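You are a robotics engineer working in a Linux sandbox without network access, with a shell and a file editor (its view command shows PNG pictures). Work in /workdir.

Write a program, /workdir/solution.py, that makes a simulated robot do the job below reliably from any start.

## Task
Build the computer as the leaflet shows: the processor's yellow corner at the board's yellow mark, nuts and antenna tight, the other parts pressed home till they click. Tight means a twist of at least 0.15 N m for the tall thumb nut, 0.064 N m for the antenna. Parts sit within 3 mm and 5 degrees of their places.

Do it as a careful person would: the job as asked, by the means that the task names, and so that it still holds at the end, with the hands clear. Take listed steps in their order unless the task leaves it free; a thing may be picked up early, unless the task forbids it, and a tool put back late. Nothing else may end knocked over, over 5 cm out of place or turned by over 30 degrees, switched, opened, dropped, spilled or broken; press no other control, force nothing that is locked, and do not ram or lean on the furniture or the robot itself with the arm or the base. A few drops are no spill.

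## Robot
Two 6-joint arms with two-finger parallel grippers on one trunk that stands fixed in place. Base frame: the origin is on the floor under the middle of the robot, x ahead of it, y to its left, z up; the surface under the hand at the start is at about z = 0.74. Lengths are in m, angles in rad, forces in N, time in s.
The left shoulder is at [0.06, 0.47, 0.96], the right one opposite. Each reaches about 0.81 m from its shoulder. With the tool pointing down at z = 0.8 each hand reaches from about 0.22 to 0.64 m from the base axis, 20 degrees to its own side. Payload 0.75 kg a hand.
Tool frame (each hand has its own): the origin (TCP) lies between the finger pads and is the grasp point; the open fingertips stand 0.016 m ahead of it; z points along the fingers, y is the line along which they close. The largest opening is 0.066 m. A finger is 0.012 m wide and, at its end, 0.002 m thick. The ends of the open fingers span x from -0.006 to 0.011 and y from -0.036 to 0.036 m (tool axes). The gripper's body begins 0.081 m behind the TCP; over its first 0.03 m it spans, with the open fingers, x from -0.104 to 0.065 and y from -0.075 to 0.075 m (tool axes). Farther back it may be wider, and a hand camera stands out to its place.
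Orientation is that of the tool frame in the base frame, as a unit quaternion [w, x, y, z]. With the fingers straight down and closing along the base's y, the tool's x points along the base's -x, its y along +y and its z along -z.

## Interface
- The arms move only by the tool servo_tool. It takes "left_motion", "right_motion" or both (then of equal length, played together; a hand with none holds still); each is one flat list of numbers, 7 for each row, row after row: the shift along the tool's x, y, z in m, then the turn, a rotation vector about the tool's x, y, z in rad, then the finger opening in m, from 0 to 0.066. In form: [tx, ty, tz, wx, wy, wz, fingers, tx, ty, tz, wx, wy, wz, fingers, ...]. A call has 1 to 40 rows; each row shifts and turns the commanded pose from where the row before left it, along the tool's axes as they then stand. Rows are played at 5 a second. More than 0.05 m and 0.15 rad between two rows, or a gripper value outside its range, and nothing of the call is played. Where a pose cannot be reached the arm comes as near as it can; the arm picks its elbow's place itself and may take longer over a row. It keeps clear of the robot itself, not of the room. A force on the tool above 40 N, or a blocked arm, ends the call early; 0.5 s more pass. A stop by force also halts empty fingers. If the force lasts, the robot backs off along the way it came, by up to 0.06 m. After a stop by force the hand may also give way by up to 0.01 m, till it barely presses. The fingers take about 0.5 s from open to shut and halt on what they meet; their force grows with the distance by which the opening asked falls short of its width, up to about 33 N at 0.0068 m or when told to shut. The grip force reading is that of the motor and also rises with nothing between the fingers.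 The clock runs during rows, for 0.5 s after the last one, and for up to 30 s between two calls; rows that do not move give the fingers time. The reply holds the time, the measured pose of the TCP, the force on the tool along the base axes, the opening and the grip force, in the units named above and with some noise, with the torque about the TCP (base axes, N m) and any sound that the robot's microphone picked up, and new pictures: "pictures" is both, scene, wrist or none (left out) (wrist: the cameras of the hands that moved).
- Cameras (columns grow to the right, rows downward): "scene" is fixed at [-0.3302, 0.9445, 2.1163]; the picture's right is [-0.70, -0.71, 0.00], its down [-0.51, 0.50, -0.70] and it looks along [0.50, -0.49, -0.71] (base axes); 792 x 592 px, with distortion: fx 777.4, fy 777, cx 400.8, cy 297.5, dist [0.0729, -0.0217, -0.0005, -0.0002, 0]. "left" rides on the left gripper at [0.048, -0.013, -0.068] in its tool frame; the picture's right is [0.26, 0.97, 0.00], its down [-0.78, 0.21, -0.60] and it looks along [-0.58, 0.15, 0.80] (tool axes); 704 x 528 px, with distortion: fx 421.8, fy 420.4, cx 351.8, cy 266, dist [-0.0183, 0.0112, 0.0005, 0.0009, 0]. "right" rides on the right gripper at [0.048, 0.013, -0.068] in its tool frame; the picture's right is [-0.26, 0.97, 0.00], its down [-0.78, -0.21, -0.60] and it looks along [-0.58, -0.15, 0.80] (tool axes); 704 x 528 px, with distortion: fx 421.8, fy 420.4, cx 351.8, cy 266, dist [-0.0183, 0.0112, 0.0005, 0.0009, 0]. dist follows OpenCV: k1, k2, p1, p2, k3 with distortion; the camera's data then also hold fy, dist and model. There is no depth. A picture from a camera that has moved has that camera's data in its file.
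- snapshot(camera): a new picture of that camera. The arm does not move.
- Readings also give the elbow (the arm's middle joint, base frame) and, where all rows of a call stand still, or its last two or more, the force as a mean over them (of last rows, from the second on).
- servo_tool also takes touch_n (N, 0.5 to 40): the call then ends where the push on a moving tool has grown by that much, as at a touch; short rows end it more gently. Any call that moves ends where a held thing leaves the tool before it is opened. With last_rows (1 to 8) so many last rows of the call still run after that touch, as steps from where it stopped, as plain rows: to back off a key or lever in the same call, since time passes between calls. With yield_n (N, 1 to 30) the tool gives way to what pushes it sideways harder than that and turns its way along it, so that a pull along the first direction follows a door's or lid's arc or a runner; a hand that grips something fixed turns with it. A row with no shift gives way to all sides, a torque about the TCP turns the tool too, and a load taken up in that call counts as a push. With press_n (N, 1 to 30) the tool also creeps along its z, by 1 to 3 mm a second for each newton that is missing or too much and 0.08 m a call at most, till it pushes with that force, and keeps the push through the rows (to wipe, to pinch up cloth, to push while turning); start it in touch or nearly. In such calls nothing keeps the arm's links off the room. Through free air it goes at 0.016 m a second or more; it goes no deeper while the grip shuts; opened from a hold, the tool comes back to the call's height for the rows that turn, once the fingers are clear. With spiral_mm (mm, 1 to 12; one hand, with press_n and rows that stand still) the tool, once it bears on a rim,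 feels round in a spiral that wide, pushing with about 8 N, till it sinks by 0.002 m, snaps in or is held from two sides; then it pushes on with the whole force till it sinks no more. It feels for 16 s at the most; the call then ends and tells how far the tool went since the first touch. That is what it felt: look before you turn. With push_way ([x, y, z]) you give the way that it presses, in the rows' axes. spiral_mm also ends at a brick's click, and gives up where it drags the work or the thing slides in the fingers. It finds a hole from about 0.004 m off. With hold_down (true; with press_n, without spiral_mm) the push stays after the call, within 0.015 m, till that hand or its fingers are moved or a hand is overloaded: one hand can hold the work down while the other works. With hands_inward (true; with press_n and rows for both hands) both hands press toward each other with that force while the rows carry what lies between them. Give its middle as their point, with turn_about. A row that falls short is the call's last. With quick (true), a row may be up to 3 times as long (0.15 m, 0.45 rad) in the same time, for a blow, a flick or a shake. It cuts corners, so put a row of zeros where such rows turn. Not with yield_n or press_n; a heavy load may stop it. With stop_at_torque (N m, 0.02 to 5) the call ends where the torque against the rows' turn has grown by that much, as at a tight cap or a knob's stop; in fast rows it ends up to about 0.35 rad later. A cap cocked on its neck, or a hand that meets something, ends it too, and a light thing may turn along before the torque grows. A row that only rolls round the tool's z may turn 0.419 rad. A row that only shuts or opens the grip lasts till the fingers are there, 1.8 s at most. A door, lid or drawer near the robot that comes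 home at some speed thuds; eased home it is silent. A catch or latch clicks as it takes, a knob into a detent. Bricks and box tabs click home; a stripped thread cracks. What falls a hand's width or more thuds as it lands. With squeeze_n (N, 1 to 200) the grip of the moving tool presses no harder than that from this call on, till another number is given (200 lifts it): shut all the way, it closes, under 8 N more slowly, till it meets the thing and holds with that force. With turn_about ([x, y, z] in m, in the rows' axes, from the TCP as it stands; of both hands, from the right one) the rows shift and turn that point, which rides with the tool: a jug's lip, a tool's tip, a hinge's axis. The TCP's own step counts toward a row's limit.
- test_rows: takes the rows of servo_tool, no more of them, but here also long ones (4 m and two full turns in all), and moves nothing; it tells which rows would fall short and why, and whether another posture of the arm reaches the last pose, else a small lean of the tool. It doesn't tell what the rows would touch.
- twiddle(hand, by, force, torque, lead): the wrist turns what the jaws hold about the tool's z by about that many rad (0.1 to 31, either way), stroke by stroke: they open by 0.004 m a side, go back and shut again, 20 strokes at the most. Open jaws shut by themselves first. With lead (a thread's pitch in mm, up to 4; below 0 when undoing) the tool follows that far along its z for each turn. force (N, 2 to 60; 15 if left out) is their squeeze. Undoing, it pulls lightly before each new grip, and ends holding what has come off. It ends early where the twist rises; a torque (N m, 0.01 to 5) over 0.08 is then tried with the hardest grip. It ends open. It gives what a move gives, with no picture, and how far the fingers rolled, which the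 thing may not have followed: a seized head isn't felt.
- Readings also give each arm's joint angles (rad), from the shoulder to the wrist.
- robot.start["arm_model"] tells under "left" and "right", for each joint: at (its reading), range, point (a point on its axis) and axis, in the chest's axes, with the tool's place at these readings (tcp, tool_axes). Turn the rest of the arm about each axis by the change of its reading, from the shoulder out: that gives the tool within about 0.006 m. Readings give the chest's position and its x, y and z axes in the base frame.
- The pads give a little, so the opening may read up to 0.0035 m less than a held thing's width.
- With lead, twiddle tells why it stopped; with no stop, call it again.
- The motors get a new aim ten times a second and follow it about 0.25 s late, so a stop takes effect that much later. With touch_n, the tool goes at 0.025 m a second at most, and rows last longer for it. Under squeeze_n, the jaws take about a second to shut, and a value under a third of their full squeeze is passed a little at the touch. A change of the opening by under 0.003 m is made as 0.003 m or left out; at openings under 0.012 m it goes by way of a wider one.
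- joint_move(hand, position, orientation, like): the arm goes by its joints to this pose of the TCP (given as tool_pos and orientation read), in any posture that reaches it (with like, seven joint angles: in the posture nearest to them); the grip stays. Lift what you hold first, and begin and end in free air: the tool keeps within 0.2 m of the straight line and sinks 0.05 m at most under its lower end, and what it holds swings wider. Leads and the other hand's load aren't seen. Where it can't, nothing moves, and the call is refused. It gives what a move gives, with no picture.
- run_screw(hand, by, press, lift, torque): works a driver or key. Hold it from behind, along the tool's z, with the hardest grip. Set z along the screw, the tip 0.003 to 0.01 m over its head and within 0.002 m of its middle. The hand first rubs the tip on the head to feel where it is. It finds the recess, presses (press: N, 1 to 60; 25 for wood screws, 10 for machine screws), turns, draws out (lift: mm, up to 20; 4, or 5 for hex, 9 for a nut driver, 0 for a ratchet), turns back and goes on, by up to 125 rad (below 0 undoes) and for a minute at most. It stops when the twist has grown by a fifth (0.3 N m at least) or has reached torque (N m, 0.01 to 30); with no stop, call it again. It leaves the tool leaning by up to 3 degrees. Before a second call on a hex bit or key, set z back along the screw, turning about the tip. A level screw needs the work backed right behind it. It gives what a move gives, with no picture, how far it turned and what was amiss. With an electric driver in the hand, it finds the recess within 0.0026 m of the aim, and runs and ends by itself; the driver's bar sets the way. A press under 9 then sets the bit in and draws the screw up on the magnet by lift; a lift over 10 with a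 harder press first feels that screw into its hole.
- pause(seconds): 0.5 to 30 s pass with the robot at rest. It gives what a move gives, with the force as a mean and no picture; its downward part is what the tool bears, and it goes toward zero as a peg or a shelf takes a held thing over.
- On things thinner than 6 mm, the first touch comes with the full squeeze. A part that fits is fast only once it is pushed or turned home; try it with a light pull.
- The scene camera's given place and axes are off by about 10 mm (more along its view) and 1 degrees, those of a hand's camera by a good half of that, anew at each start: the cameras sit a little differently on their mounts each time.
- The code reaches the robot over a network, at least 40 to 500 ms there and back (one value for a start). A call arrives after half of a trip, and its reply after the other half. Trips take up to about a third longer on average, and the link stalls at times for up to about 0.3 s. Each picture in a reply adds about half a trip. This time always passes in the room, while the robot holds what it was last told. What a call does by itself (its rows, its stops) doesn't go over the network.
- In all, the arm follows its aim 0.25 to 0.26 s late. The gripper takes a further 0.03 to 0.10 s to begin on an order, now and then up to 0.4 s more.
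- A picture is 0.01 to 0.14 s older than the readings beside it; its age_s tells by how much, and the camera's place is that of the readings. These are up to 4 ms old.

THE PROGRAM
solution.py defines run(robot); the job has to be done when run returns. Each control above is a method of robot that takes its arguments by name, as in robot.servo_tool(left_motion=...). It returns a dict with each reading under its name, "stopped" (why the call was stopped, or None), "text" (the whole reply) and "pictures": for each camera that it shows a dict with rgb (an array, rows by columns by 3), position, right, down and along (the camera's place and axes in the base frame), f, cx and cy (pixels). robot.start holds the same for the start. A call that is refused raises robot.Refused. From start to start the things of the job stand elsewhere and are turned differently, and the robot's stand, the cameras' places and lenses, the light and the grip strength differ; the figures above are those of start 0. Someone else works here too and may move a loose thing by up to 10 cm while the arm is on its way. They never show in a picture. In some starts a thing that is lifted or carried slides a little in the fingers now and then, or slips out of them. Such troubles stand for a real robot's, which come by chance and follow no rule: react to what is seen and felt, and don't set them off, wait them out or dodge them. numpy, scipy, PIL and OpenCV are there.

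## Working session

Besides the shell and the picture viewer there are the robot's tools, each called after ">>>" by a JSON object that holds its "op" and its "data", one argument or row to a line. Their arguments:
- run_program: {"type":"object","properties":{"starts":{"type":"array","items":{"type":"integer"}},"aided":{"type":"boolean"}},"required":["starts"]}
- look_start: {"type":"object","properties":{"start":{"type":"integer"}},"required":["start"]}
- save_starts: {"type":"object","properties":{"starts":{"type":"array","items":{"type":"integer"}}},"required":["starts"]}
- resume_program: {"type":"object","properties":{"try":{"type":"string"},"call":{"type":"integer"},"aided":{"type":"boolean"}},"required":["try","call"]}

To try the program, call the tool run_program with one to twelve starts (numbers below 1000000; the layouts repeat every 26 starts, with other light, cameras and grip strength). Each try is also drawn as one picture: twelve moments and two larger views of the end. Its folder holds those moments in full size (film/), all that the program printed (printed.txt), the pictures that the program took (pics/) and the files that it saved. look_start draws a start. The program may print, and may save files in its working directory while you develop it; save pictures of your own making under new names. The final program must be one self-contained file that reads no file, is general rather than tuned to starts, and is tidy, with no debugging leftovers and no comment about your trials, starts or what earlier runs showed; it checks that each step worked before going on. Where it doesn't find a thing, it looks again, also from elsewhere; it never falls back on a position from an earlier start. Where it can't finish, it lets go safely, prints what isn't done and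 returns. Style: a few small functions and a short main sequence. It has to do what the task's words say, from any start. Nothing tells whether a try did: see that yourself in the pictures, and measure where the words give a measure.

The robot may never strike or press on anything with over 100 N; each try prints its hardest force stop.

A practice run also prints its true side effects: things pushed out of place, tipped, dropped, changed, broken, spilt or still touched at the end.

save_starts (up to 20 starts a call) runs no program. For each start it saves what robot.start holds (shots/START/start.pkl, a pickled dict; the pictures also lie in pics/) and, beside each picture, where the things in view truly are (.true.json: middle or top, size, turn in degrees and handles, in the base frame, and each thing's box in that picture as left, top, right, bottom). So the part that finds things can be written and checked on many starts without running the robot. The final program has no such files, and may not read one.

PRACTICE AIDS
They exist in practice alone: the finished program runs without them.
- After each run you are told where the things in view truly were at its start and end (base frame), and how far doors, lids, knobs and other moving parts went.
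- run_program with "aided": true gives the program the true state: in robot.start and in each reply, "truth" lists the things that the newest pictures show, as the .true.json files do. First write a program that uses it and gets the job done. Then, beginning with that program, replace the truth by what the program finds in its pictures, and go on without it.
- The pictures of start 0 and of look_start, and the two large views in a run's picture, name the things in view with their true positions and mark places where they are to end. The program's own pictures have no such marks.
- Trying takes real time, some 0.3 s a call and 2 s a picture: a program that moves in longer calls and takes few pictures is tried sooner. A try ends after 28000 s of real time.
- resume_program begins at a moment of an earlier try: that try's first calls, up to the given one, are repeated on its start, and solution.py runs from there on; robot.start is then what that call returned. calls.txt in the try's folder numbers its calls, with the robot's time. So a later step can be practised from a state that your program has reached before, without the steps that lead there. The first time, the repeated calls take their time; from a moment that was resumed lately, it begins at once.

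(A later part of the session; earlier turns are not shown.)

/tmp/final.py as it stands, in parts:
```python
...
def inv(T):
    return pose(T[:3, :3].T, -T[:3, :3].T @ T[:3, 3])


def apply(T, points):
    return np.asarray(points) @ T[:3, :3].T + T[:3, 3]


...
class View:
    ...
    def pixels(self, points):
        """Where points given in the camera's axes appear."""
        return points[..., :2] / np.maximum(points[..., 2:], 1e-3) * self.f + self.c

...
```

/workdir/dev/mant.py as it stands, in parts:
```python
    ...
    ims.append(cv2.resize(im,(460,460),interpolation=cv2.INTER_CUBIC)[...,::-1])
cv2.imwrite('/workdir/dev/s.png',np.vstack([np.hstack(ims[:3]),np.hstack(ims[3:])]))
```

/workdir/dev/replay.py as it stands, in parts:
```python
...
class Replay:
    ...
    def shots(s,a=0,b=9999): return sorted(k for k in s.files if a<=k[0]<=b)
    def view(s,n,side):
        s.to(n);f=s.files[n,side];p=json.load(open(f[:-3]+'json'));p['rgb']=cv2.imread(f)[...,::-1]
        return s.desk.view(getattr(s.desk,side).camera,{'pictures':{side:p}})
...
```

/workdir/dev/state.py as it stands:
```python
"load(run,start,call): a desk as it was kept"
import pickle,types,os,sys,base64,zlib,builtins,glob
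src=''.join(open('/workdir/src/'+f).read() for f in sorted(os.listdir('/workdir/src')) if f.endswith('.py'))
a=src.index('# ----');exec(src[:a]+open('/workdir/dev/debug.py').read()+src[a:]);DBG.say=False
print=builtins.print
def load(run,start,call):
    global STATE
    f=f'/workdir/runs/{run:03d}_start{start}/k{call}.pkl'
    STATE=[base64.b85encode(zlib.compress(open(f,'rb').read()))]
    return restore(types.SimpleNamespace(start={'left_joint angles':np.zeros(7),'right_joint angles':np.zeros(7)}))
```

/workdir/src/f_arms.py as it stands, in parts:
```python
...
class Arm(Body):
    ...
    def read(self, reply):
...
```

```bash
cd /workdir && ls dev && cat dev/slid.py && cat dev/xa.py && cat dev/debug.py && ls runs | awk -F_ '{print $1}' | sort | uniq -c | tr '\n' ' '
```

```text
ba0.py
base0.py
base1.py
bl.pkl
board.pkl
cal0.py
cal1.pkl
cal1.py
cal2.py
cam.py
debug.py
dry.py
ed.py
fake.py
final.py
fing.pkl
fing0.py
fing2.pkl
fr.py
fr2.py
fr3.py
gpupicks.py
holds.py
ims.py
kin.py
landed.py
landed61.pkl
lay.pkl
lay.py
leans.py
ledge.py
lg.py
lib.py
lint.py
m
make.py
mant.py
mboard.py
mboard2.py
mboard3.py
mcard.py
mchip.py
mchip2.py
mchip3.py
mfing.py
mflash.py
mpart.py
msink.py
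obs_board.pkl
p4.py
p5.py
pics.py
plan_plot.py
plang.py
plans.py
plot.py
reach0.py
refit.py
refit2.py
replay.py
s.png
s2.png
say.sh
setup0.py
shares.py
sheet.py
slid.py
sp.py
state.py
steps.py
t.py
t2.py
t3.sh
tau.py
tb.py
tcal.py
tcal2.py
watches.py
world.py
worst.py
wstats.py
x1.py
x10.py
x11.py
x12.py
x13.py
x2.py
x3.py
x4.py
x5.py
x6.py
x7.py
x8.py
x9.py
xa.py
xb.py
xc.py
xd.py
xe.py
xf.py
xp.py
import sys,re,glob,numpy as np
np.set_printoptions(precision=1,suppress=True,linewidth=200)
for r in sys.argv[1:]:
  for f in sorted(glob.glob(f'/workdir/runs/{int(r):03d}_start*/say.txt')):
    out=[];name=None;want=False
    for l in open(f):
        if '== kept' in l and 'picked' in l: name=l.split('picked')[1].split(' t ')[0].strip();want=True
        if 'held thing left' in l: out.append('DROP:'+str(name))
        if l.startswith('  >') and want:
            a,b=[np.array(x.split(),float) for x in re.findall(r'\[([^\]]*)\]',l)[:2]]
            d=b-a;want=False
            out.append('%s %.0f/%.0f'%(name[:2],d[2],np.abs(d[3:5]).max()))
    print(f.split('/')[-2][4:],' | '.join(out))
def build(desk):
    for part in desk.parts:
        DEBUG_SAY("=====", part.name)
        try: persist(desk, install, part)
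        except (Failed, Hopeless) as e:
            tell('SKIP',part.name,e)
            if part in desk.parts[:2]: raise
            persist(desk,hands_off,desk)
import pickle, time, traceback
np.set_printoptions(precision=3, suppress=True, linewidth=200)
def F(x): return x
import builtins
def print(*a):
    with open('say.txt','a') as f: builtins.print(*a,file=f)
def tell(*a): print(*a);builtins.print(*a)
class DBG: calls=0; log=[]; fits=[]; steer=False; fit=True; t0=time.process_time(); shots=0; clock=0; say=True; truth={}
def DEBUG_SAY(*a):
    if DBG.say: print('   .',*[round(float(x),4) if isinstance(x,(float,np.floating)) else x for x in a])
def DEBUG_STEER(arm,e):
    if DBG.steer: print('   steer',(e[:3]*1e3).round(1),(e[3:]/DEG).round(1),((arm.q-getattr(arm,'q0',arm.q))*1e3).round(),(arm.lag*1e3).round());arm.q0=arm.q
def DEBUG_CALL(desk,name,args,reply):
    DBG.calls+=1;DBG.clock=reply.get('clock');DBG.shots+=len(reply.get('pictures') or {})
    known=('clock','left_','right_','left joints','right joints','chest')
    extra=[l for l in reply['text'].split('\n') if l and not l.startswith(known)]
    DBG.truth.update({(x['name'],tuple(x['centre'])):(DBG.calls,x) for x in things(reply)});extra=[l for l in extra if not l.startswith(('truth','stops so far')) and l!='heard: fake click' and l!=reply['stopped']]
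    if extra or reply['stopped']: print('  !',DBG.calls,name,{k:v for k,v in args.items() if 'motion' not in k},reply['stopped'],extra)
    DBG.log.append(dict(n=DBG.calls,name=name,args=args,r={k:v for k,v in reply.items() if k!='pictures'},q=[a.q for a in desk.arms],lag=[a.lag for a in desk.arms],err=[a.errors for a in desk.arms]))
def DEBUG(view,scene,body,share,count,u):
    if not hasattr(view,'n'): view.n=DBG.calls
    if DBG.fit: print('   .','fit',view.n,view.camera.name,body.name,round(share,2),count,'u',round(norm(u),1),(twist_of(inv(body.pose())@scene[0][1])/np.repeat([MM,DEG],3)).round(1))
    DBG.fits.append(dict(n=view.n,cam=view.camera.name,name=body.name,T=view.T,B=scene[0][1],share=share,count=count))
    if getattr(DBG,'draw',True):
        im=np.clip(view.rgb[...,::-1],0,255).astype(np.uint8).copy();e=Edges(view,scene,5,1500)
        if e.count:
            px,_=e.flow(view,inv(view.T)@scene[0][1]);d,g=e.match(view,px,2.5)
            for p,dd,gg in zip(px,d,g): cv2.circle(im,tuple(int(v) for v in np.round(p*16)),12,(0,255,255) if gg>.4 and abs(dd)<.8 else (255,0,255) if gg>.4 else (0,0,255),-1,cv2.LINE_AA,4)
        cv2.putText(im,f'{view.n} {view.camera.name} {body.name} {share:.2f} {count}',(4,520),0,.6,(0,255,0),2)
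        cv2.imwrite(f'f{view.n:04d}_{len(DBG.fits):03d}_{body.name.replace(" ","_")}.jpg',im,[1,88])
def dump(): pickle.dump(dict(log=DBG.log,fits=DBG.fits),open('log.pkl','wb'));tell('calls',DBG.calls,'pictures',DBG.shots,'clock',DBG.clock,'cpu',round(time.process_time()-DBG.t0))
def keep(desk,tag=''):
    B=desk.bodies;plain=lambda v:v is None or isinstance(v,(int,float,bool,np.ndarray,np.floating))
    skip=('section','depth','height','width','turns','sign','lie','twist','clicks')
    st=dict(start=DBG.start,calls=DBG.calls,cov=desk.cov,gains={B.index(k):v for k,v in desk.gains.items()},
      bodies=[(b.parent and B.index(b.parent),{k:v for k,v in vars(b).items() if plain(v) and k not in skip and k not in('parent','shape')}) for b in B])
    for b,(p,d) in zip(B,st['bodies']):
        if getattr(b,'origin',None): d['origin']=(B.index(b.origin[0]),b.origin[1])
    pickle.dump(st,open(f'k{DBG.calls}.pkl','wb'));print('== kept',DBG.calls,tag,'t',DBG.clock)
def restore(robot):
    import base64,zlib,types
    now=np.abs([np.array(robot.start[a+'_joint angles'])[[0,1,3,4,5,6]] for a in ('left','right')])
    st=min([pickle.loads(zlib.decompress(base64.b85decode(x))) for x in STATE],key=lambda st:norm(now-np.abs([d['q'] for p,d in st['bodies'] if 'q' in d])))
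    DBG.start=st['start'];DBG.calls=st['calls']+(st['calls']==62)
    desk=Desk(types.SimpleNamespace(start=st['start']));desk.robot=robot;B=desk.bodies;desk.cov=np.pad(st['cov'],(0,len(desk.cov)-len(st['cov'])));desk.gains={B[k]:v for k,v in st['gains'].items()}
    for b,(p,d) in zip(B,st['bodies']): b.parent=None if p is None else B[p];vars(b).update(d)
    for b in desk.parts:
        if b.origin is not None: b.origin=(B[b.origin[0]],b.origin[1]) if isinstance(b.origin,tuple) else (desk.top,b.origin)
    for a in desk.arms: a.shape=Shape(hand(a.gap));desk.lenses[a.camera]=View({**st['start']['pictures'][a.name],'rgb':np.zeros((528,704,3))},np.eye(4))
    return desk
def begin(robot):
    DBG.start={**{k:v for k,v in robot.start.items() if k!='truth'},'pictures':{c:{k:v for k,v in p.items() if k!='rgb'} for c,p in robot.start['pictures'].items()}}
def show(T): return (twist_of(T)/np.repeat([MM,DEG],3)).round(1)
def st(tag,arm): print(tag,'#',DBG.calls,'p',(arm.pose()[:3,3]*1e3).round(1),'lag',(arm.lag*1e3).round(),'F',arm.force,'gap',round(arm.gap*1e3,1))
def DEBUG_SNAP(r): DBG.calls+=1;return r
def things(r):
    t=r.get('truth') or [];return t['things'] if isinstance(t,dict) else t
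def true_of(desk,part):
    c=apply(part.pose(),(part.shape.low+part.shape.high)/2);g=[x for n,x in DBG.truth.values() if part.name.split()[-1] in x['name'] and n>=DBG.calls-1]
    if not g: return '',''
    x=min(g,key=lambda x:norm(c-x['centre']));return 'true z %.0f'%(x['foot_top_z'][0]*1e3-740),((c-x['centre'])*1e3).round(1),x['tilt']
def DEBUG_SEEN(part,seat,before,shares): print('  >',DBG.calls,show(before),show(offset(part)),np.round(shares,2),'F',part.arm.force,*true_of(part.world,part))
def DEBUG_KEEP(desk,tag,part=None):
    if part and tag=='placed' and getattr(part,'told',0): return
    if part and tag=='placed': part.told=1
    keep(desk,tag+' '+(part.name if part else ''))
def census(desk,truth):
    out=[]
    for p in desk.parts:
        if not p.known(): out.append(p.name[:4]+':?');continue
        c=apply(p.pose(),(p.shape.low+p.shape.high)/2);x=min([x for x in truth if p.name in x['name']] or truth,key=lambda x:norm(c-x['centre']))
        out.append('%.0f/%.0f'%(norm((c-x['centre'])[:2])*1e3,wrap(yaw_of(p.pose())-(x['yaw']+90)*DEG,2*np.pi/(p.turns or 360))/DEG))
    return ' '.join(out)
def DEBUG_TELL(*a): tell(DBG.calls,*a)
      1 002       1 004       1 005       1 006       1 007       1 008       1 009       1 010       1 011       1 012       1 013       1 014       1 015       1 016       1 017       1 018       1 019       1 020       1 021       1 022       1 023       1 024       3 025       4 026       1 027       1 028       1 029       1 030       6 031      12 032       4 034      12 035       1 036       1 037       1 038       1 039       1 040       1 041       1 042      12 043       1 044       1 045      12 046       1 047       1 048       1 049       1 050       1 051      12 052       1 053       1 054       1 055       1 056      12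 057      12 058      12 059      12 060       6 061 
```

```bash
cd /workdir && python3 dev/slid.py 32 34 35 43 46 52 57 58 59 60 | grep -n DROP | sed 's/\(^[0-9]*:[a-z0-9]*\).*DROP/\1 DROP/' | cut -c1-200; echo; for r in 032 034 035 043 046 052 057 058 059 060; do for f in runs/${r}_*/say.txt; do n=$(grep -c "held thing left" $f); if [ $n -gt 0 ]; then echo "$f $n"; grep -B30 "held thing left" $f | grep "=====" | tail -1; fi; done; done
```

```text
14:start36 DROP:flash stick | he -0/1 | an -0/0 | gr -5/1 | so -2/1
20:start34 DROP:processor | pr -0/1 | co -1/0 | th -1/1 | th -2/1 | fa -1/0 | wh -2/1 | wh -1/0 | re -1/1 | re -1/1 | dr -6/0 | dr -1/0 | fl 0/1 | he -2/0 | an -0/0 | gr -2/1 | so -1/2
24:start40 DROP:None | pr 3/2 | co -1/0 | th -1/1 | th -1/1 | fa -0/0 | wh -3/1 | wh -2/1 | re -1/1 | re -2/2 | dr -1/1 | dr -0/0 | fl -0/0 | he 0/0 | an -0/1 | gr -1/0 | so -0/2
37:start92 DROP:None | pr -2/1 | co -1/1 | th -1/0 | th -1/0 | fa -1/0 | wh -1/1 | wh -1/1 | re -2/0 | re -1/1 | dr -3/0 | dr 1/0 | fl -0/0 | he -2/1 | an -2/1 | gr -7/0 | so -11/1
42:start45 DROP:flash stick | he 1/0 | an -0/0 | gr 1/0 | so -4/0
51:start63 DROP:thumb nut | th -2/0 | th -1/1 | fa -1/0 | wh -2/0 | wh -2/1 | re -2/2 | re -1/1 | dr 0/0 | dr -0/0 | fl 0/1 | he 0/0 | an -1/1 | gr 0/4 | so -5/2
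60:start223 DROP:graphics card | so -0/2
64:start231 DROP:cooler | co 0/2 | th -1/0 | th -1/0 | fa -1/0 | wh -1/1 | wh -4/0 | re -5/1 | re -0/1 | dr -1/0 | dr -0/0 | fl 1/1 | he -1/3 | an -1/1 | gr -2/1 | so -2/2
73:start248 DROP:None | pr -1/1
80:start265 DROP:thumb nut | fa -1/0 | wh -6/1 | wh -1/1 | re -1/1 | re -0/1 | dr 0/0 | dr -1/3 | fl 1/0 | he 1/0 | an 1/0 | gr -6/1 | so 1/2
85:start274 DROP:None | pr -1/1 | co -1/0 | th -1/0 | th -2/0 | fa -1/0 | wh -2/1 | wh -1/2 | re -2/1 | re -1/1 | dr -3/0 | dr -1/0 | fl -0/0 | he 0/0 | an 0/0 | gr -2/1 | so -0/1
86:start277 DROP:processor
88:start281 DROP:None | pr -1/1 | co -1/0 | th -0/1 | th -0/1 | fa -1/0 | wh -1/1 | wh -1/1 | re -1/1 | re 1/1 | dr 0/0 | dr 1/0 | fl 1/1 | he 1/1 | an 0/1 | gr -1/1 | so 0/1
95:start300 DROP:processor | pr 1/1 | co -1/1 | th -1/1 | th -2/0 | fa -1/0 | wh -2/1 | wh -1/1 | re -12/2 | re -11/2 | dr 0/0 | dr -0/1 | fl 1/0 | he -3/0 | an 0/1 | gr -0/1 | so -0/0
97:start308 DROP:thumb nut | th -1/0 | fa -1/0 | wh -1/1 | wh -1/1 | re -1/2 | re -1/0 | dr -1/0 | dr -0/0 | fl 0/1 | he -1/1 | an -0/0 | gr -2/1 | so -1/0
105:start313 DROP:thumb nut | th 3/0 | fa -0/0 | wh -6/1 | wh 1/1 | re -1/1 | re -0/0 | dr 1/0 | dr -6/1 | fl 1/1 | he 3/0 | an 0/1 | gr 0/1
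107:start315 DROP:drive | fl 0/0 | he 0/0 | an -0/0 | gr -1/0 | so -2/1

runs/034_start36/say.txt 2
   . ===== heat sink
runs/035_start34/say.txt 1
   . ===== processor
runs/035_start40/say.txt 1
runs/043_start92/say.txt 1
runs/046_start45/say.txt 1
   . ===== heat sink
runs/046_start63/say.txt 1
   . ===== thumb nut
runs/052_start223/say.txt 1
runs/052_start231/say.txt 1
   . ===== cooler
runs/057_start248/say.txt 1
runs/058_start265/say.txt 1
   . ===== thumb nut
runs/058_start274/say.txt 1
runs/058_start277/say.txt 1
   . ===== processor
runs/058_start281/say.txt 1
   . ===== processor
runs/059_start300/say.txt 2
   . ===== processor
runs/059_start308/say.txt 1
runs/060_start313/say.txt 1
   . ===== thumb nut
runs/060_start315/say.txt 1
   . ===== drive
```

```bash
cd /workdir && python3 dev/slid.py 57 58 59 60 | cut -c1-260
```

```text
start221 pr -1/1
start234 pr -1/1
start235 pr 0/1
start236 pr 1/1
start237 pr -1/0
start240 pr -1/1
start243 pr -1/3
start246 pr -1/1
start248 DROP:None | pr -1/1
start251 pr -0/0
start253 pr 0/1
start256 pr 0/1
start223 pr 0/1 | co -3/1 | th -1/0 | th -1/0 | fa -0/0 | wh -1/0 | wh -1/1 | re -1/1 | re -1/0 | dr -1/0 | dr 0/0 | fl 1/1 | he -0/0 | an 0/1 | gr -14/0
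start261 pr 0/1 | co -0/1 | th 0/1 | th 1/0 | fa -1/0 | wh -0/0 | wh 0/1 | re -0/1 | re 0/1 | dr 1/0 | dr 1/0 | fl 1/0 | he 3/0 | an -0/0 | gr 2/0
start262 pr 0/0 | co 1/0 | th 0/1 | th -0/1 | fa -4/7 | wh -4/0 | wh 0/1 | re 0/1 | re 0/3 | dr 1/0 | dr 1/0 | fl 1/1 | he 0/0 | an 0/0
start265 pr -0/0 | co -7/2 | th -1/0 | DROP:thumb nut | fa -1/0 | wh -6/1 | wh -1/1 | re -1/1 | re -0/1 | dr 0/0 | dr -1/3 | fl 1/0 | he 1/0 | an 1/0 | gr -6/1 | so 1/2
start266 pr -2/1 | co -1/0 | th -0/1 | th -1/1 | fa -1/0 | wh -2/1 | wh -1/0 | re -1/2 | re -2/2 | dr -0/0 | dr -0/1 | fl 1/0 | he -0/4 | an 0/1 | gr -0/0 | so -0/1
start269 pr 0/1 | co -0/0 | th -1/0 | th 1/1 | fa 1/0 | wh -2/1 | wh -0/0 | re 0/1 | re 0/1 | dr 0/0 | dr 1/1 | fl 1/1 | he -0/0 | an -0/0 | gr -1/0
start271 pr -2/1 | co -2/0 | th -1/1 | th -1/0 | fa -2/0 | wh -3/1 | wh -2/2 | re -3/1 | re -2/1 | dr -4/2 | dr 0/0 | fl 1/0 | he -0/2 | an 0/0 | gr -0/1 | so -1/1
start272 pr -1/1 | co -1/1 | th 0/1 | th -1/0 | fa -1/0 | wh -2/1 | wh -1/0 | re -0/2 | re -0/2 | dr 0/0 | dr -1/1 | fl 0/0 | he -1/2 | an -1/1 | so -6/1
start274 DROP:None | pr -1/1 | co -1/0 | th -1/0 | th -2/0 | fa -1/0 | wh -2/1 | wh -1/2 | re -2/1 | re -1/1 | dr -3/0 | dr -1/0 | fl -0/0 | he 0/0 | an 0/0 | gr -2/1 | so -0/1
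start277 DROP:processor
start279 pr 1/0 | co 0/0 | th 0/1 | th 0/0 | fa -0/0 | wh -1/0 | wh 0/1 | re -1/1 | re -0/1 | dr 1/0 | dr 0/0 | fl 1/0 | he 1/0 | an -0/0 | gr 0/1 | so 0/0
start281 DROP:None | pr -1/1 | co -1/0 | th -0/1 | th -0/1 | fa -1/0 | wh -1/1 | wh -1/1 | re -1/1 | re 1/1 | dr 0/0 | dr 1/0 | fl 1/1 | he 1/1 | an 0/1 | gr -1/1 | so 0/1
start287 pr 1/1 | co 0/0 | th -0/1 | th 2/2 | fa -0/0 | wh -0/1 | wh 0/1 | re 0/2 | re 0/1 | dr 1/0 | dr 0/1 | fl 0/0 | he 3/1 | an 1/0 | gr 2/0 | so 3/1
start288 pr 1/1 | co 0/1 | th 0/1 | th -1/0 | fa 1/0 | wh -0/0 | wh 0/2 | re -1/1 | re -1/2 | dr 0/0 | dr -1/0 | fl 1/0 | he 0/1 | he -2/1 | an -0/0 | gr -1/1 | so -0/1
start293 pr 0/1 | co 1/0 | th 0/0 | th 1/0 | fa -0/0 | wh -1/0 | wh -1/1 | re -1/1 | re -1/1 | dr -0/0 | dr 0/1 | fl 1/1 | he -3/1 | an -0/0 | gr -1/0 | so -1/0
start294 pr -0/1 | co -1/0 | th -1/1 | th -1/1 | fa -1/0 | wh -1/0 | wh -1/1 | re -1/1 | re -0/2 | dr -0/1 | dr -0/1 | fl 1/2 | he -1/0 | an -0/0 | gr -2/0 | so -7/1
start295 
start298 pr -1/1 | co -8/5 | th -0/1 | th -0/0 | fa -1/1 | wh -1/1 | wh -1/0 | re -1/2 | re -3/2 | dr -1/1 | dr -1/1 | fl 1/1 | he -1/0 | an 0/1 | gr -2/1 | so -2/0
start300 DROP:None | DROP:processor | pr 1/1 | co -1/1 | th -1/1 | th -2/0 | fa -1/0 | wh -2/1 | wh -1/1 | re -12/2 | re -11/2 | dr 0/0 | dr -0/1 | fl 1/0 | he -3/0 | an 0/1 | gr -0/1 | so -0/0
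start301 pr 1/1 | co -1/1 | th -1/1 | th -1/1 | fa -1/0 | wh -1/1 | wh -0/1 | re -0/2 | re 0/1 | dr 0/0 | dr 1/0 | fl 1/0 | he -0/1 | an -0/2 | gr -1/1 | so -2/0
start308 pr 1/1 | co 0/0 | th 0/0 | DROP:thumb nut | th -1/0 | fa -1/0 | wh -1/1 | wh -1/1 | re -1/2 | re -1/0 | dr -1/0 | dr -0/0 | fl 0/1 | he -1/1 | an -0/0 | gr -2/1 | so -1/0
start309 pr -0/1 | co -0/0 | th -0/0 | th -1/1 | fa -1/0 | wh -1/1 | wh -1/1 | re -1/2 | re -0/1 | dr -1/0 | dr -0/1 | fl 1/0 | he -0/0 | an 0/1 | gr -2/0 | so -1/1
start310 pr -2/4 | co -2/1 | th 0/1 | th -1/1 | fa -1/1 | wh -1/1 | wh -0/0 | re -0/1 | re -0/0 | dr 0/0 | dr 1/1 | fl -1/1 | he 0/0 | an 0/1 | gr -0/0 | so -11/1
start311 pr -0/1 | co -0/0 | th -1/1 | th -0/1 | fa -0/0 | wh 0/1 | wh -1/1 | re 0/2 | re -0/1 | dr -0/0 | dr -0/1 | fl 2/1 | he -1/1 | an 0/1 | gr -3/0 | so -3/1
start288 pr 2/1 | co 0/0 | th -0/0 | th -0/1 | fa 0/0 | wh -0/0 | wh -1/1 | re -1/1 | re -0/2 | dr -0/0 | dr -0/0 | fl 0/1 | he 1/1 | an -0/0 | gr -0/1 | so 0/0
start295 pr 0/1 | co 1/1 | th -0/0 | th -0/2 | fa 0/0 | wh -3/2 | wh -0/2 | re -1/2 | re -5/1 | dr 0/0 | dr 0/0 | fl -0/0 | he -1/0 | an -0/0 | gr -0/0 | so -1/1
start310 pr -0/1 | co -1/0 | th 0/0 | th -1/0 | fa -1/0 | wh -1/1 | wh -5/0 | re -0/1 | re 0/0 | dr 0/0 | dr -0/1 | fl 0/1 | he 1/0 | an 0/1 | gr -7/7 | gr -8/9 | so -0/0
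start312 pr -1/1 | co -2/1 | th -1/0 | th 1/0 | fa -1/0 | wh -1/1 | wh -1/0 | re -1/1 | re 1/2 | dr -0/0 | dr -0/1 | fl 0/0 | he 1/0 | an -0/2 | gr -1/0 | so -2/1
start313 pr 0/0 | co 0/1 | th -1/0 | DROP:thumb nut | th 3/0 | fa -0/0 | wh -6/1 | wh 1/1 | re -1/1 | re -0/0 | dr 1/0 | dr -6/1 | fl 1/1 | he 3/0 | an 0/1 | gr 0/1
start314 pr -0/1 | co 0/0 | th -0/0 | th 0/1 | fa -1/0 | wh 1/0 | wh -0/1 | re 0/1 | re 0/2 | dr -0/1 | dr -0/1 | fl 0/0 | he 1/0 | an -0/0 | gr -1/0 | so -1/0
start315 pr -1/1 | co -5/3 | th -1/1 | th -1/1 | fa -1/0 | wh -1/1 | wh -0/0 | re -1/2 | re -1/0 | dr -0/0 | DROP:drive | fl 0/0 | he 0/0 | an -0/0 | gr -1/0 | so -2/1
start316 pr 0/0 | co -1/0 | th -0/0 | th -1/0 | fa -0/0 | wh 0/1 | wh 0/3 | re 0/1 | re 0/1 | dr -1/0 | dr 1/0 | fl 0/0 | he 1/1 | an 0/0 | gr 1/1 | so -1/0
start317 pr -0/1 | co -1/0 | th -1/0 | th -2/1 | fa -2/0 | wh -2/0 | wh -0/1 | re 2/1 | re -0/2 | dr 0/0 | dr 0/0 | fl 0/0 | he 1/1 | an 0/0 | gr -0/1 | so 2/1
start318 pr -1/1 | co -1/0 | th -1/0 | th -1/1 | fa -1/0 | wh -1/1 | wh -0/1 | re -0/2 | re 0/2 | dr -0/0 | dr 0/0 | fl -1/1 | he 1/0 | an -0/1 | gr -1/0 | so 0/1
start319 pr 1/1 | co 0/0 | th -1/0 | th 1/0 | fa 0/0 | wh -1/1 | wh 0/1 | re -0/1 | re -0/1 | dr -0/0 | dr -0/1 | fl -0/0 | he 1/0 | an -1/0 | gr -1/0 | so -1/2
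start320 pr -1/0 | co -1/0 | th -1/0 | th -1/1 | fa -1/0 | wh -1/0 | wh -1/1 | re -1/1 | re -0/3 | dr -0/0 | dr -0/1 | fl 0/0 | he 0/0 | an -0/1 | gr -2/1 | so -2/1
```

```bash
cd /workdir && cat dev/xd.py dev/landed.py dev/replay.py && python3 dev/landed.py 61 | cut -c1-170
```

```text
def drop(part,rng):
    arm=part.arm
    path=arm.rows_to(route(arm,arm.angles(over(part,part.depth+0.032)))[1],0.03);n=max(1,int(rng.uniform(.1,.95)*len(path)))
    arm.play(path[:n]);arm.grip=min(OPEN,arm.gap+.012);at=part.pose();arm.play(path[n:n+2],rest=3)
    part.put(arm.world.top,part.pose(),planar(8,8));print('DROPPED',part.name,show(at))
    keep(arm.world,'dropped '+part.name)
def build(desk):
    rng=np.random.default_rng(int(abs(desk.board.pose()[0,3])*1e6))
    for part in desk.parts:
        DEBUG_SAY("=====", part.name)
        try:
            park(desk.other(part.arm));fetch(part);drop(part,rng)
            x,y=part.pose()[:2,3];part.put(desk.top,None,spread(0,0))
            for v in itertools.islice(overviews(part.arm,[(x,y)]),2): keep(desk,'looked '+part.name)
        except (Failed,Hopeless) as e:
            tell('SKIP',part.name,e);withdraw(part.arm);part.arm.fingers(OPEN) if not desk.held() else hands_off(desk)
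"how the dropped parts of a run lie (truth), with crops"
exec(open('/workdir/dev/replay.py').read())
import re
run=int(sys.argv[1]);rows=[];crops=[]
for d in sorted(glob.glob(f'/workdir/runs/{run:03d}_start*')):
    start=int(d.split('start')[1]);log={l['n']:l for l in pickle.load(open(d+'/log.pkl','rb'))['log']};at=None
    for l in open(d+'/say.txt'):
        if l.startswith('DROPPED'): name=l[8:l.index(' [')];at=np.array(l[l.index('[')+1:l.index(']')].split(),float)[:3]*MM;ks=[]
        m=re.match(r'== kept (\d+) looked',l)
        if m:
            ks.append(int(m[1]))
            if len(ks)==2:
                g=[x for k in ks for x in things(log[k]['r']) if name.split()[-1] in x['name'] and (name!='cooler' or x['name']=='cooler') and name.split()[0] in x['name']]
                x=min(g,key=lambda x:norm((x['centre']-at)[:2])) if g else None
                rows.append(dict(start=start,name=name,at=at,ks=ks,truth=x))
                print(start,'%-18s'%name,'from z %3.0f'%(at[2]*1e3-740),*(['moved %3.0f'%(norm((x['centre']-at)[:2])*1e3),'z %3.0f'%(x['centre'][2]*1e3-740),'tilt',x['tilt']] if x else ['not seen']))
pickle.dump(rows,open(f'/workdir/dev/landed{run}.pkl','wb'));print(rows[0]['truth'])
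"R=Replay(run,start,k); R.to(call) feeds the logged readings; R.views(call) gives that call's pictures"
exec(open('/workdir/dev/state.py').read())
import json
class Replay:
    def __init__(s,run,start,k):
        s.desk=load(run,start,k);s.d=f'/workdir/runs/{run:03d}_start{start}';s.log=pickle.load(open(s.d+'/log.pkl','rb'))['log'];s.n=k;s.files={}
        for side in ('left','right'):
            ls=[l for l in s.log if l['args'].get('pictures')=='wrist' and side+'_motion' in l['args']]
            fs=sorted(glob.glob(f'{s.d}/pics/*_{side}.png'),key=lambda f:int(f.split('/')[-1].split('_')[0]))[-len(ls):] if ls else []
            for l,f in zip(ls,fs): s.files[l['n'],side]=f
    def to(s,n):
        for l in s.log:
            if s.n<l['n']<=n:
                for a in s.desk.arms: a.read(l['r'])
        s.n=DBG.calls=n
    def shots(s,a=0,b=9999): return sorted(k for k in s.files if a<=k[0]<=b)
    def view(s,n,side):
        s.to(n);f=s.files[n,side];p=json.load(open(f[:-3]+'json'));p['rgb']=cv2.imread(f)[...,::-1]
        return s.desk.view(getattr(s.desk,side).camera,{'pictures':{side:p}})
os.makedirs('/tmp/rp',exist_ok=True);os.chdir('/tmp/rp')
321 processor          from z  97 moved   2 z  29 tilt 0
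321 cooler             from z  72 moved   6 z  14 tilt 0
321 thumb nut          from z 121 moved  74 z  20 tilt 0
321 fan                from z  87 not seen
321 white memory stick from z  72 not seen
321 white memory stick from z  77 not seen
321 red memory stick   from z  87 not seen
321 red memory stick   from z  76 not seen
321 drive              from z 148 not seen
321 drive              from z  56 not seen
321 flash stick        from z  66 not seen
321 heat sink          from z  98 not seen
321 antenna            from z  69 not seen
321 graphics card      from z  84 not seen
321 sound card         from z 100 not seen
322 processor          from z  95 moved   3 z   3 tilt 0
322 thumb nut          from z  74 moved  34 z  13 tilt 100
322 thumb nut          from z  77 moved   2 z  47 tilt 0
322 fan                from z  94 moved   2 z   8 tilt 0
322 white memory stick from z  84 moved   8 z  23 tilt 90
322 white memory stick from z  89 moved   5 z  23 tilt 90
322 red memory stick   from z 114 moved  13 z  30 tilt 88
322 red memory stick   from z  74 moved   4 z  30 tilt 90
322 drive              from z 155 moved   9 z  17 tilt 74
322 flash stick        from z  59 moved  52 z  15 tilt 90
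322 heat sink          from z 143 moved  52 z  11 tilt 90
322 antenna            from z  67 moved   7 z  61 tilt 0
322 graphics card      from z 159 moved  15 z  21 tilt 74
322 sound card         from z 144 moved  35 z  37 tilt 88
323 processor          from z  96 moved  36 z  13 tilt 32
323 cooler             from z  76 moved  28 z  14 tilt 0
323 thumb nut          from z  71 moved  17 z   9 tilt 82
323 thumb nut          from z  76 moved   9 z  20 tilt 0
323 fan                from z  87 moved 102 z  28 tilt 90
323 white memory stick from z 117 moved  14 z  44 tilt 14
323 white memory stick from z  92 moved   4 z  32 tilt 30
323 red memory stick   from z 122 not seen
323 drive              from z 108 not seen
323 drive              from z  62 not seen
323 flash stick        from z  56 not seen
323 heat sink          from z 184 not seen
323 antenna            from z  63 not seen
323 graphics card      from z  87 not seen
323 sound card         from z 101 not seen
324 processor          from z  98 moved  68 z   3 tilt 180
324 cooler             from z  81 moved  22 z  45 tilt 25
324 thumb nut          from z  88 moved   2 z  20 tilt 0
324 thumb nut          from z  75 moved  25 z   9 tilt 82
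324 fan                from z  77 moved 101 z  11 tilt 174
324 white memory stick from z 126 moved  17 z  30 tilt 74
324 white memory stick from z  84 moved  19 z  10 tilt 56
324 red memory stick   from z  86 moved   3 z  24 tilt 64
324 drive              from z  57 moved  44 z  54 tilt 0
324 drive              from z 116 moved  71 z  55 tilt 96
324 heat sink          from z 107 moved  66 z  30 tilt 180
324 antenna            from z 110 moved   5 z  47 tilt 0
324 graphics card      from z  86 moved  18 z  56 tilt 0
325 processor          from z  88 moved   5 z   3 tilt 0
325 cooler             from z 159 moved  17 z  41 tilt 1
325 thumb nut          from z  68 moved   1 z  20 tilt 39
325 thumb nut          from z  75 moved  20 z  20 tilt 0
325 fan                from z  90 moved   3 z  63 tilt 1
325 white memory stick from z  56 moved  11 z  29 tilt 29
325 white memory stick from z  80 moved  15 z  23 tilt 90
325 red memory stick   from z  87 moved  98 z  18 tilt 92
325 red memory stick   from z  77 moved   6 z  26 tilt 3
325 drive              from z 101 moved 122 z  15 tilt 90
325 drive              from z  88 moved  33 z  68 tilt 90
325 flash stick        from z  73 moved 119 z   4 tilt 90
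325 heat sink          from z  95 moved  26 z  24 tilt 169
325 antenna            from z  63 moved  65 z   7 tilt 91
325 graphics card      from z  82 moved  81 z  21 tilt 90
325 sound card         from z 108 moved  21 z  38 tilt 93
326 processor          from z  91 moved  10 z   3 tilt 0
326 cooler             from z  76 moved  14 z  14 tilt 0
326 thumb nut          from z 122 moved  13 z  41 tilt 17
326 thumb nut          from z  69 moved  29 z  11 tilt 75
326 fan                from z  88 moved   5 z  35 tilt 0
326 white memory stick from z 126 moved  27 z  30 tilt 90
326 white memory stick from z  58 moved   8 z  30 tilt 0
326 red memory stick   from z 120 moved  17 z  41 tilt 72
326 red memory stick   from z  88 moved   5 z  29 tilt 29
326 drive              from z 121 moved  13 z  70 tilt 21
326 drive              from z 105 moved  85 z  35 tilt 90
326 flash stick        from z  56 moved  44 z  20 tilt 90
326 heat sink          from z 104 moved  12 z   8 tilt 0
326 antenna            from z  61 moved 129 z   7 tilt 91
326 graphics card      from z  81 moved  64 z  34 tilt 81
326 sound card         from z  95 moved  37 z  27 tilt 94
{'name': 'processor', 'centre': [0.47, 0.099, 0.769], 'size': [0.04, 0.04, 0.006], 'yaw': -127.0, 'tilt': 0, 'foot_top_z': [0.766, 0.772]}
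```

```bash
cd /workdir && cat dev/state.py && cat > dev/landsheet.py <<'EOF'
exec(open('/workdir/dev/replay.py').read())
run=int(sys.argv[1]);rows=pickle.load(open(f'/workdir/dev/landed{run}.pkl','rb'));tiles=[]
for r in rows:
    if r['truth'] is None or not any(n in r['name'] for n in sys.argv[2:]): continue
    R=Replay(run,r['start'],r['ks'][0]);n,side=R.shots(r['ks'][0],r['ks'][0])[0];v=R.view(n,side)
    c=v.pixels(apply(inv(v.T),np.array(r['truth']['centre'])));im=cv2.getRectSubPix(np.clip(v.rgb,0,255).astype(np.uint8),(150,150),tuple(map(float,c)))
    im=cv2.resize(im,(230,230),interpolation=cv2.INTER_CUBIC)[...,::-1].copy()
    cv2.putText(im,f"{r['start']} {r['name'][:6]} t{r['truth']['tilt']} z{r['truth']['centre'][2]*1e3-740:.0f}",(2,14),0,.5,(0,255,255),1);tiles.append(im)
tiles+=[tiles[0]*0]*(-len(tiles)%6)
cv2.imwrite('/workdir/dev/s.png',np.vstack([np.hstack(tiles[i:i+6]) for i in range(0,len(tiles),6)]))
EOF
python3 dev/landsheet.py 61 processor cooler nut fan
```

```text
"load(run,start,call): a desk as it was kept"
import pickle,types,os,sys,base64,zlib,builtins,glob
src=''.join(open('/workdir/src/'+f).read() for f in sorted(os.listdir('/workdir/src')) if f.endswith('.py'))
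a=src.index('# ----');exec(src[:a]+open('/workdir/dev/debug.py').read()+src[a:]);DBG.say=False
print=builtins.print
def load(run,start,call):
    global STATE
    f=f'/workdir/runs/{run:03d}_start{start}/k{call}.pkl'
    STATE=[base64.b85encode(zlib.compress(open(f,'rb').read()))]
    return restore(types.SimpleNamespace(start={'left_joint angles':np.zeros(7),'right_joint angles':np.zeros(7)}))
```

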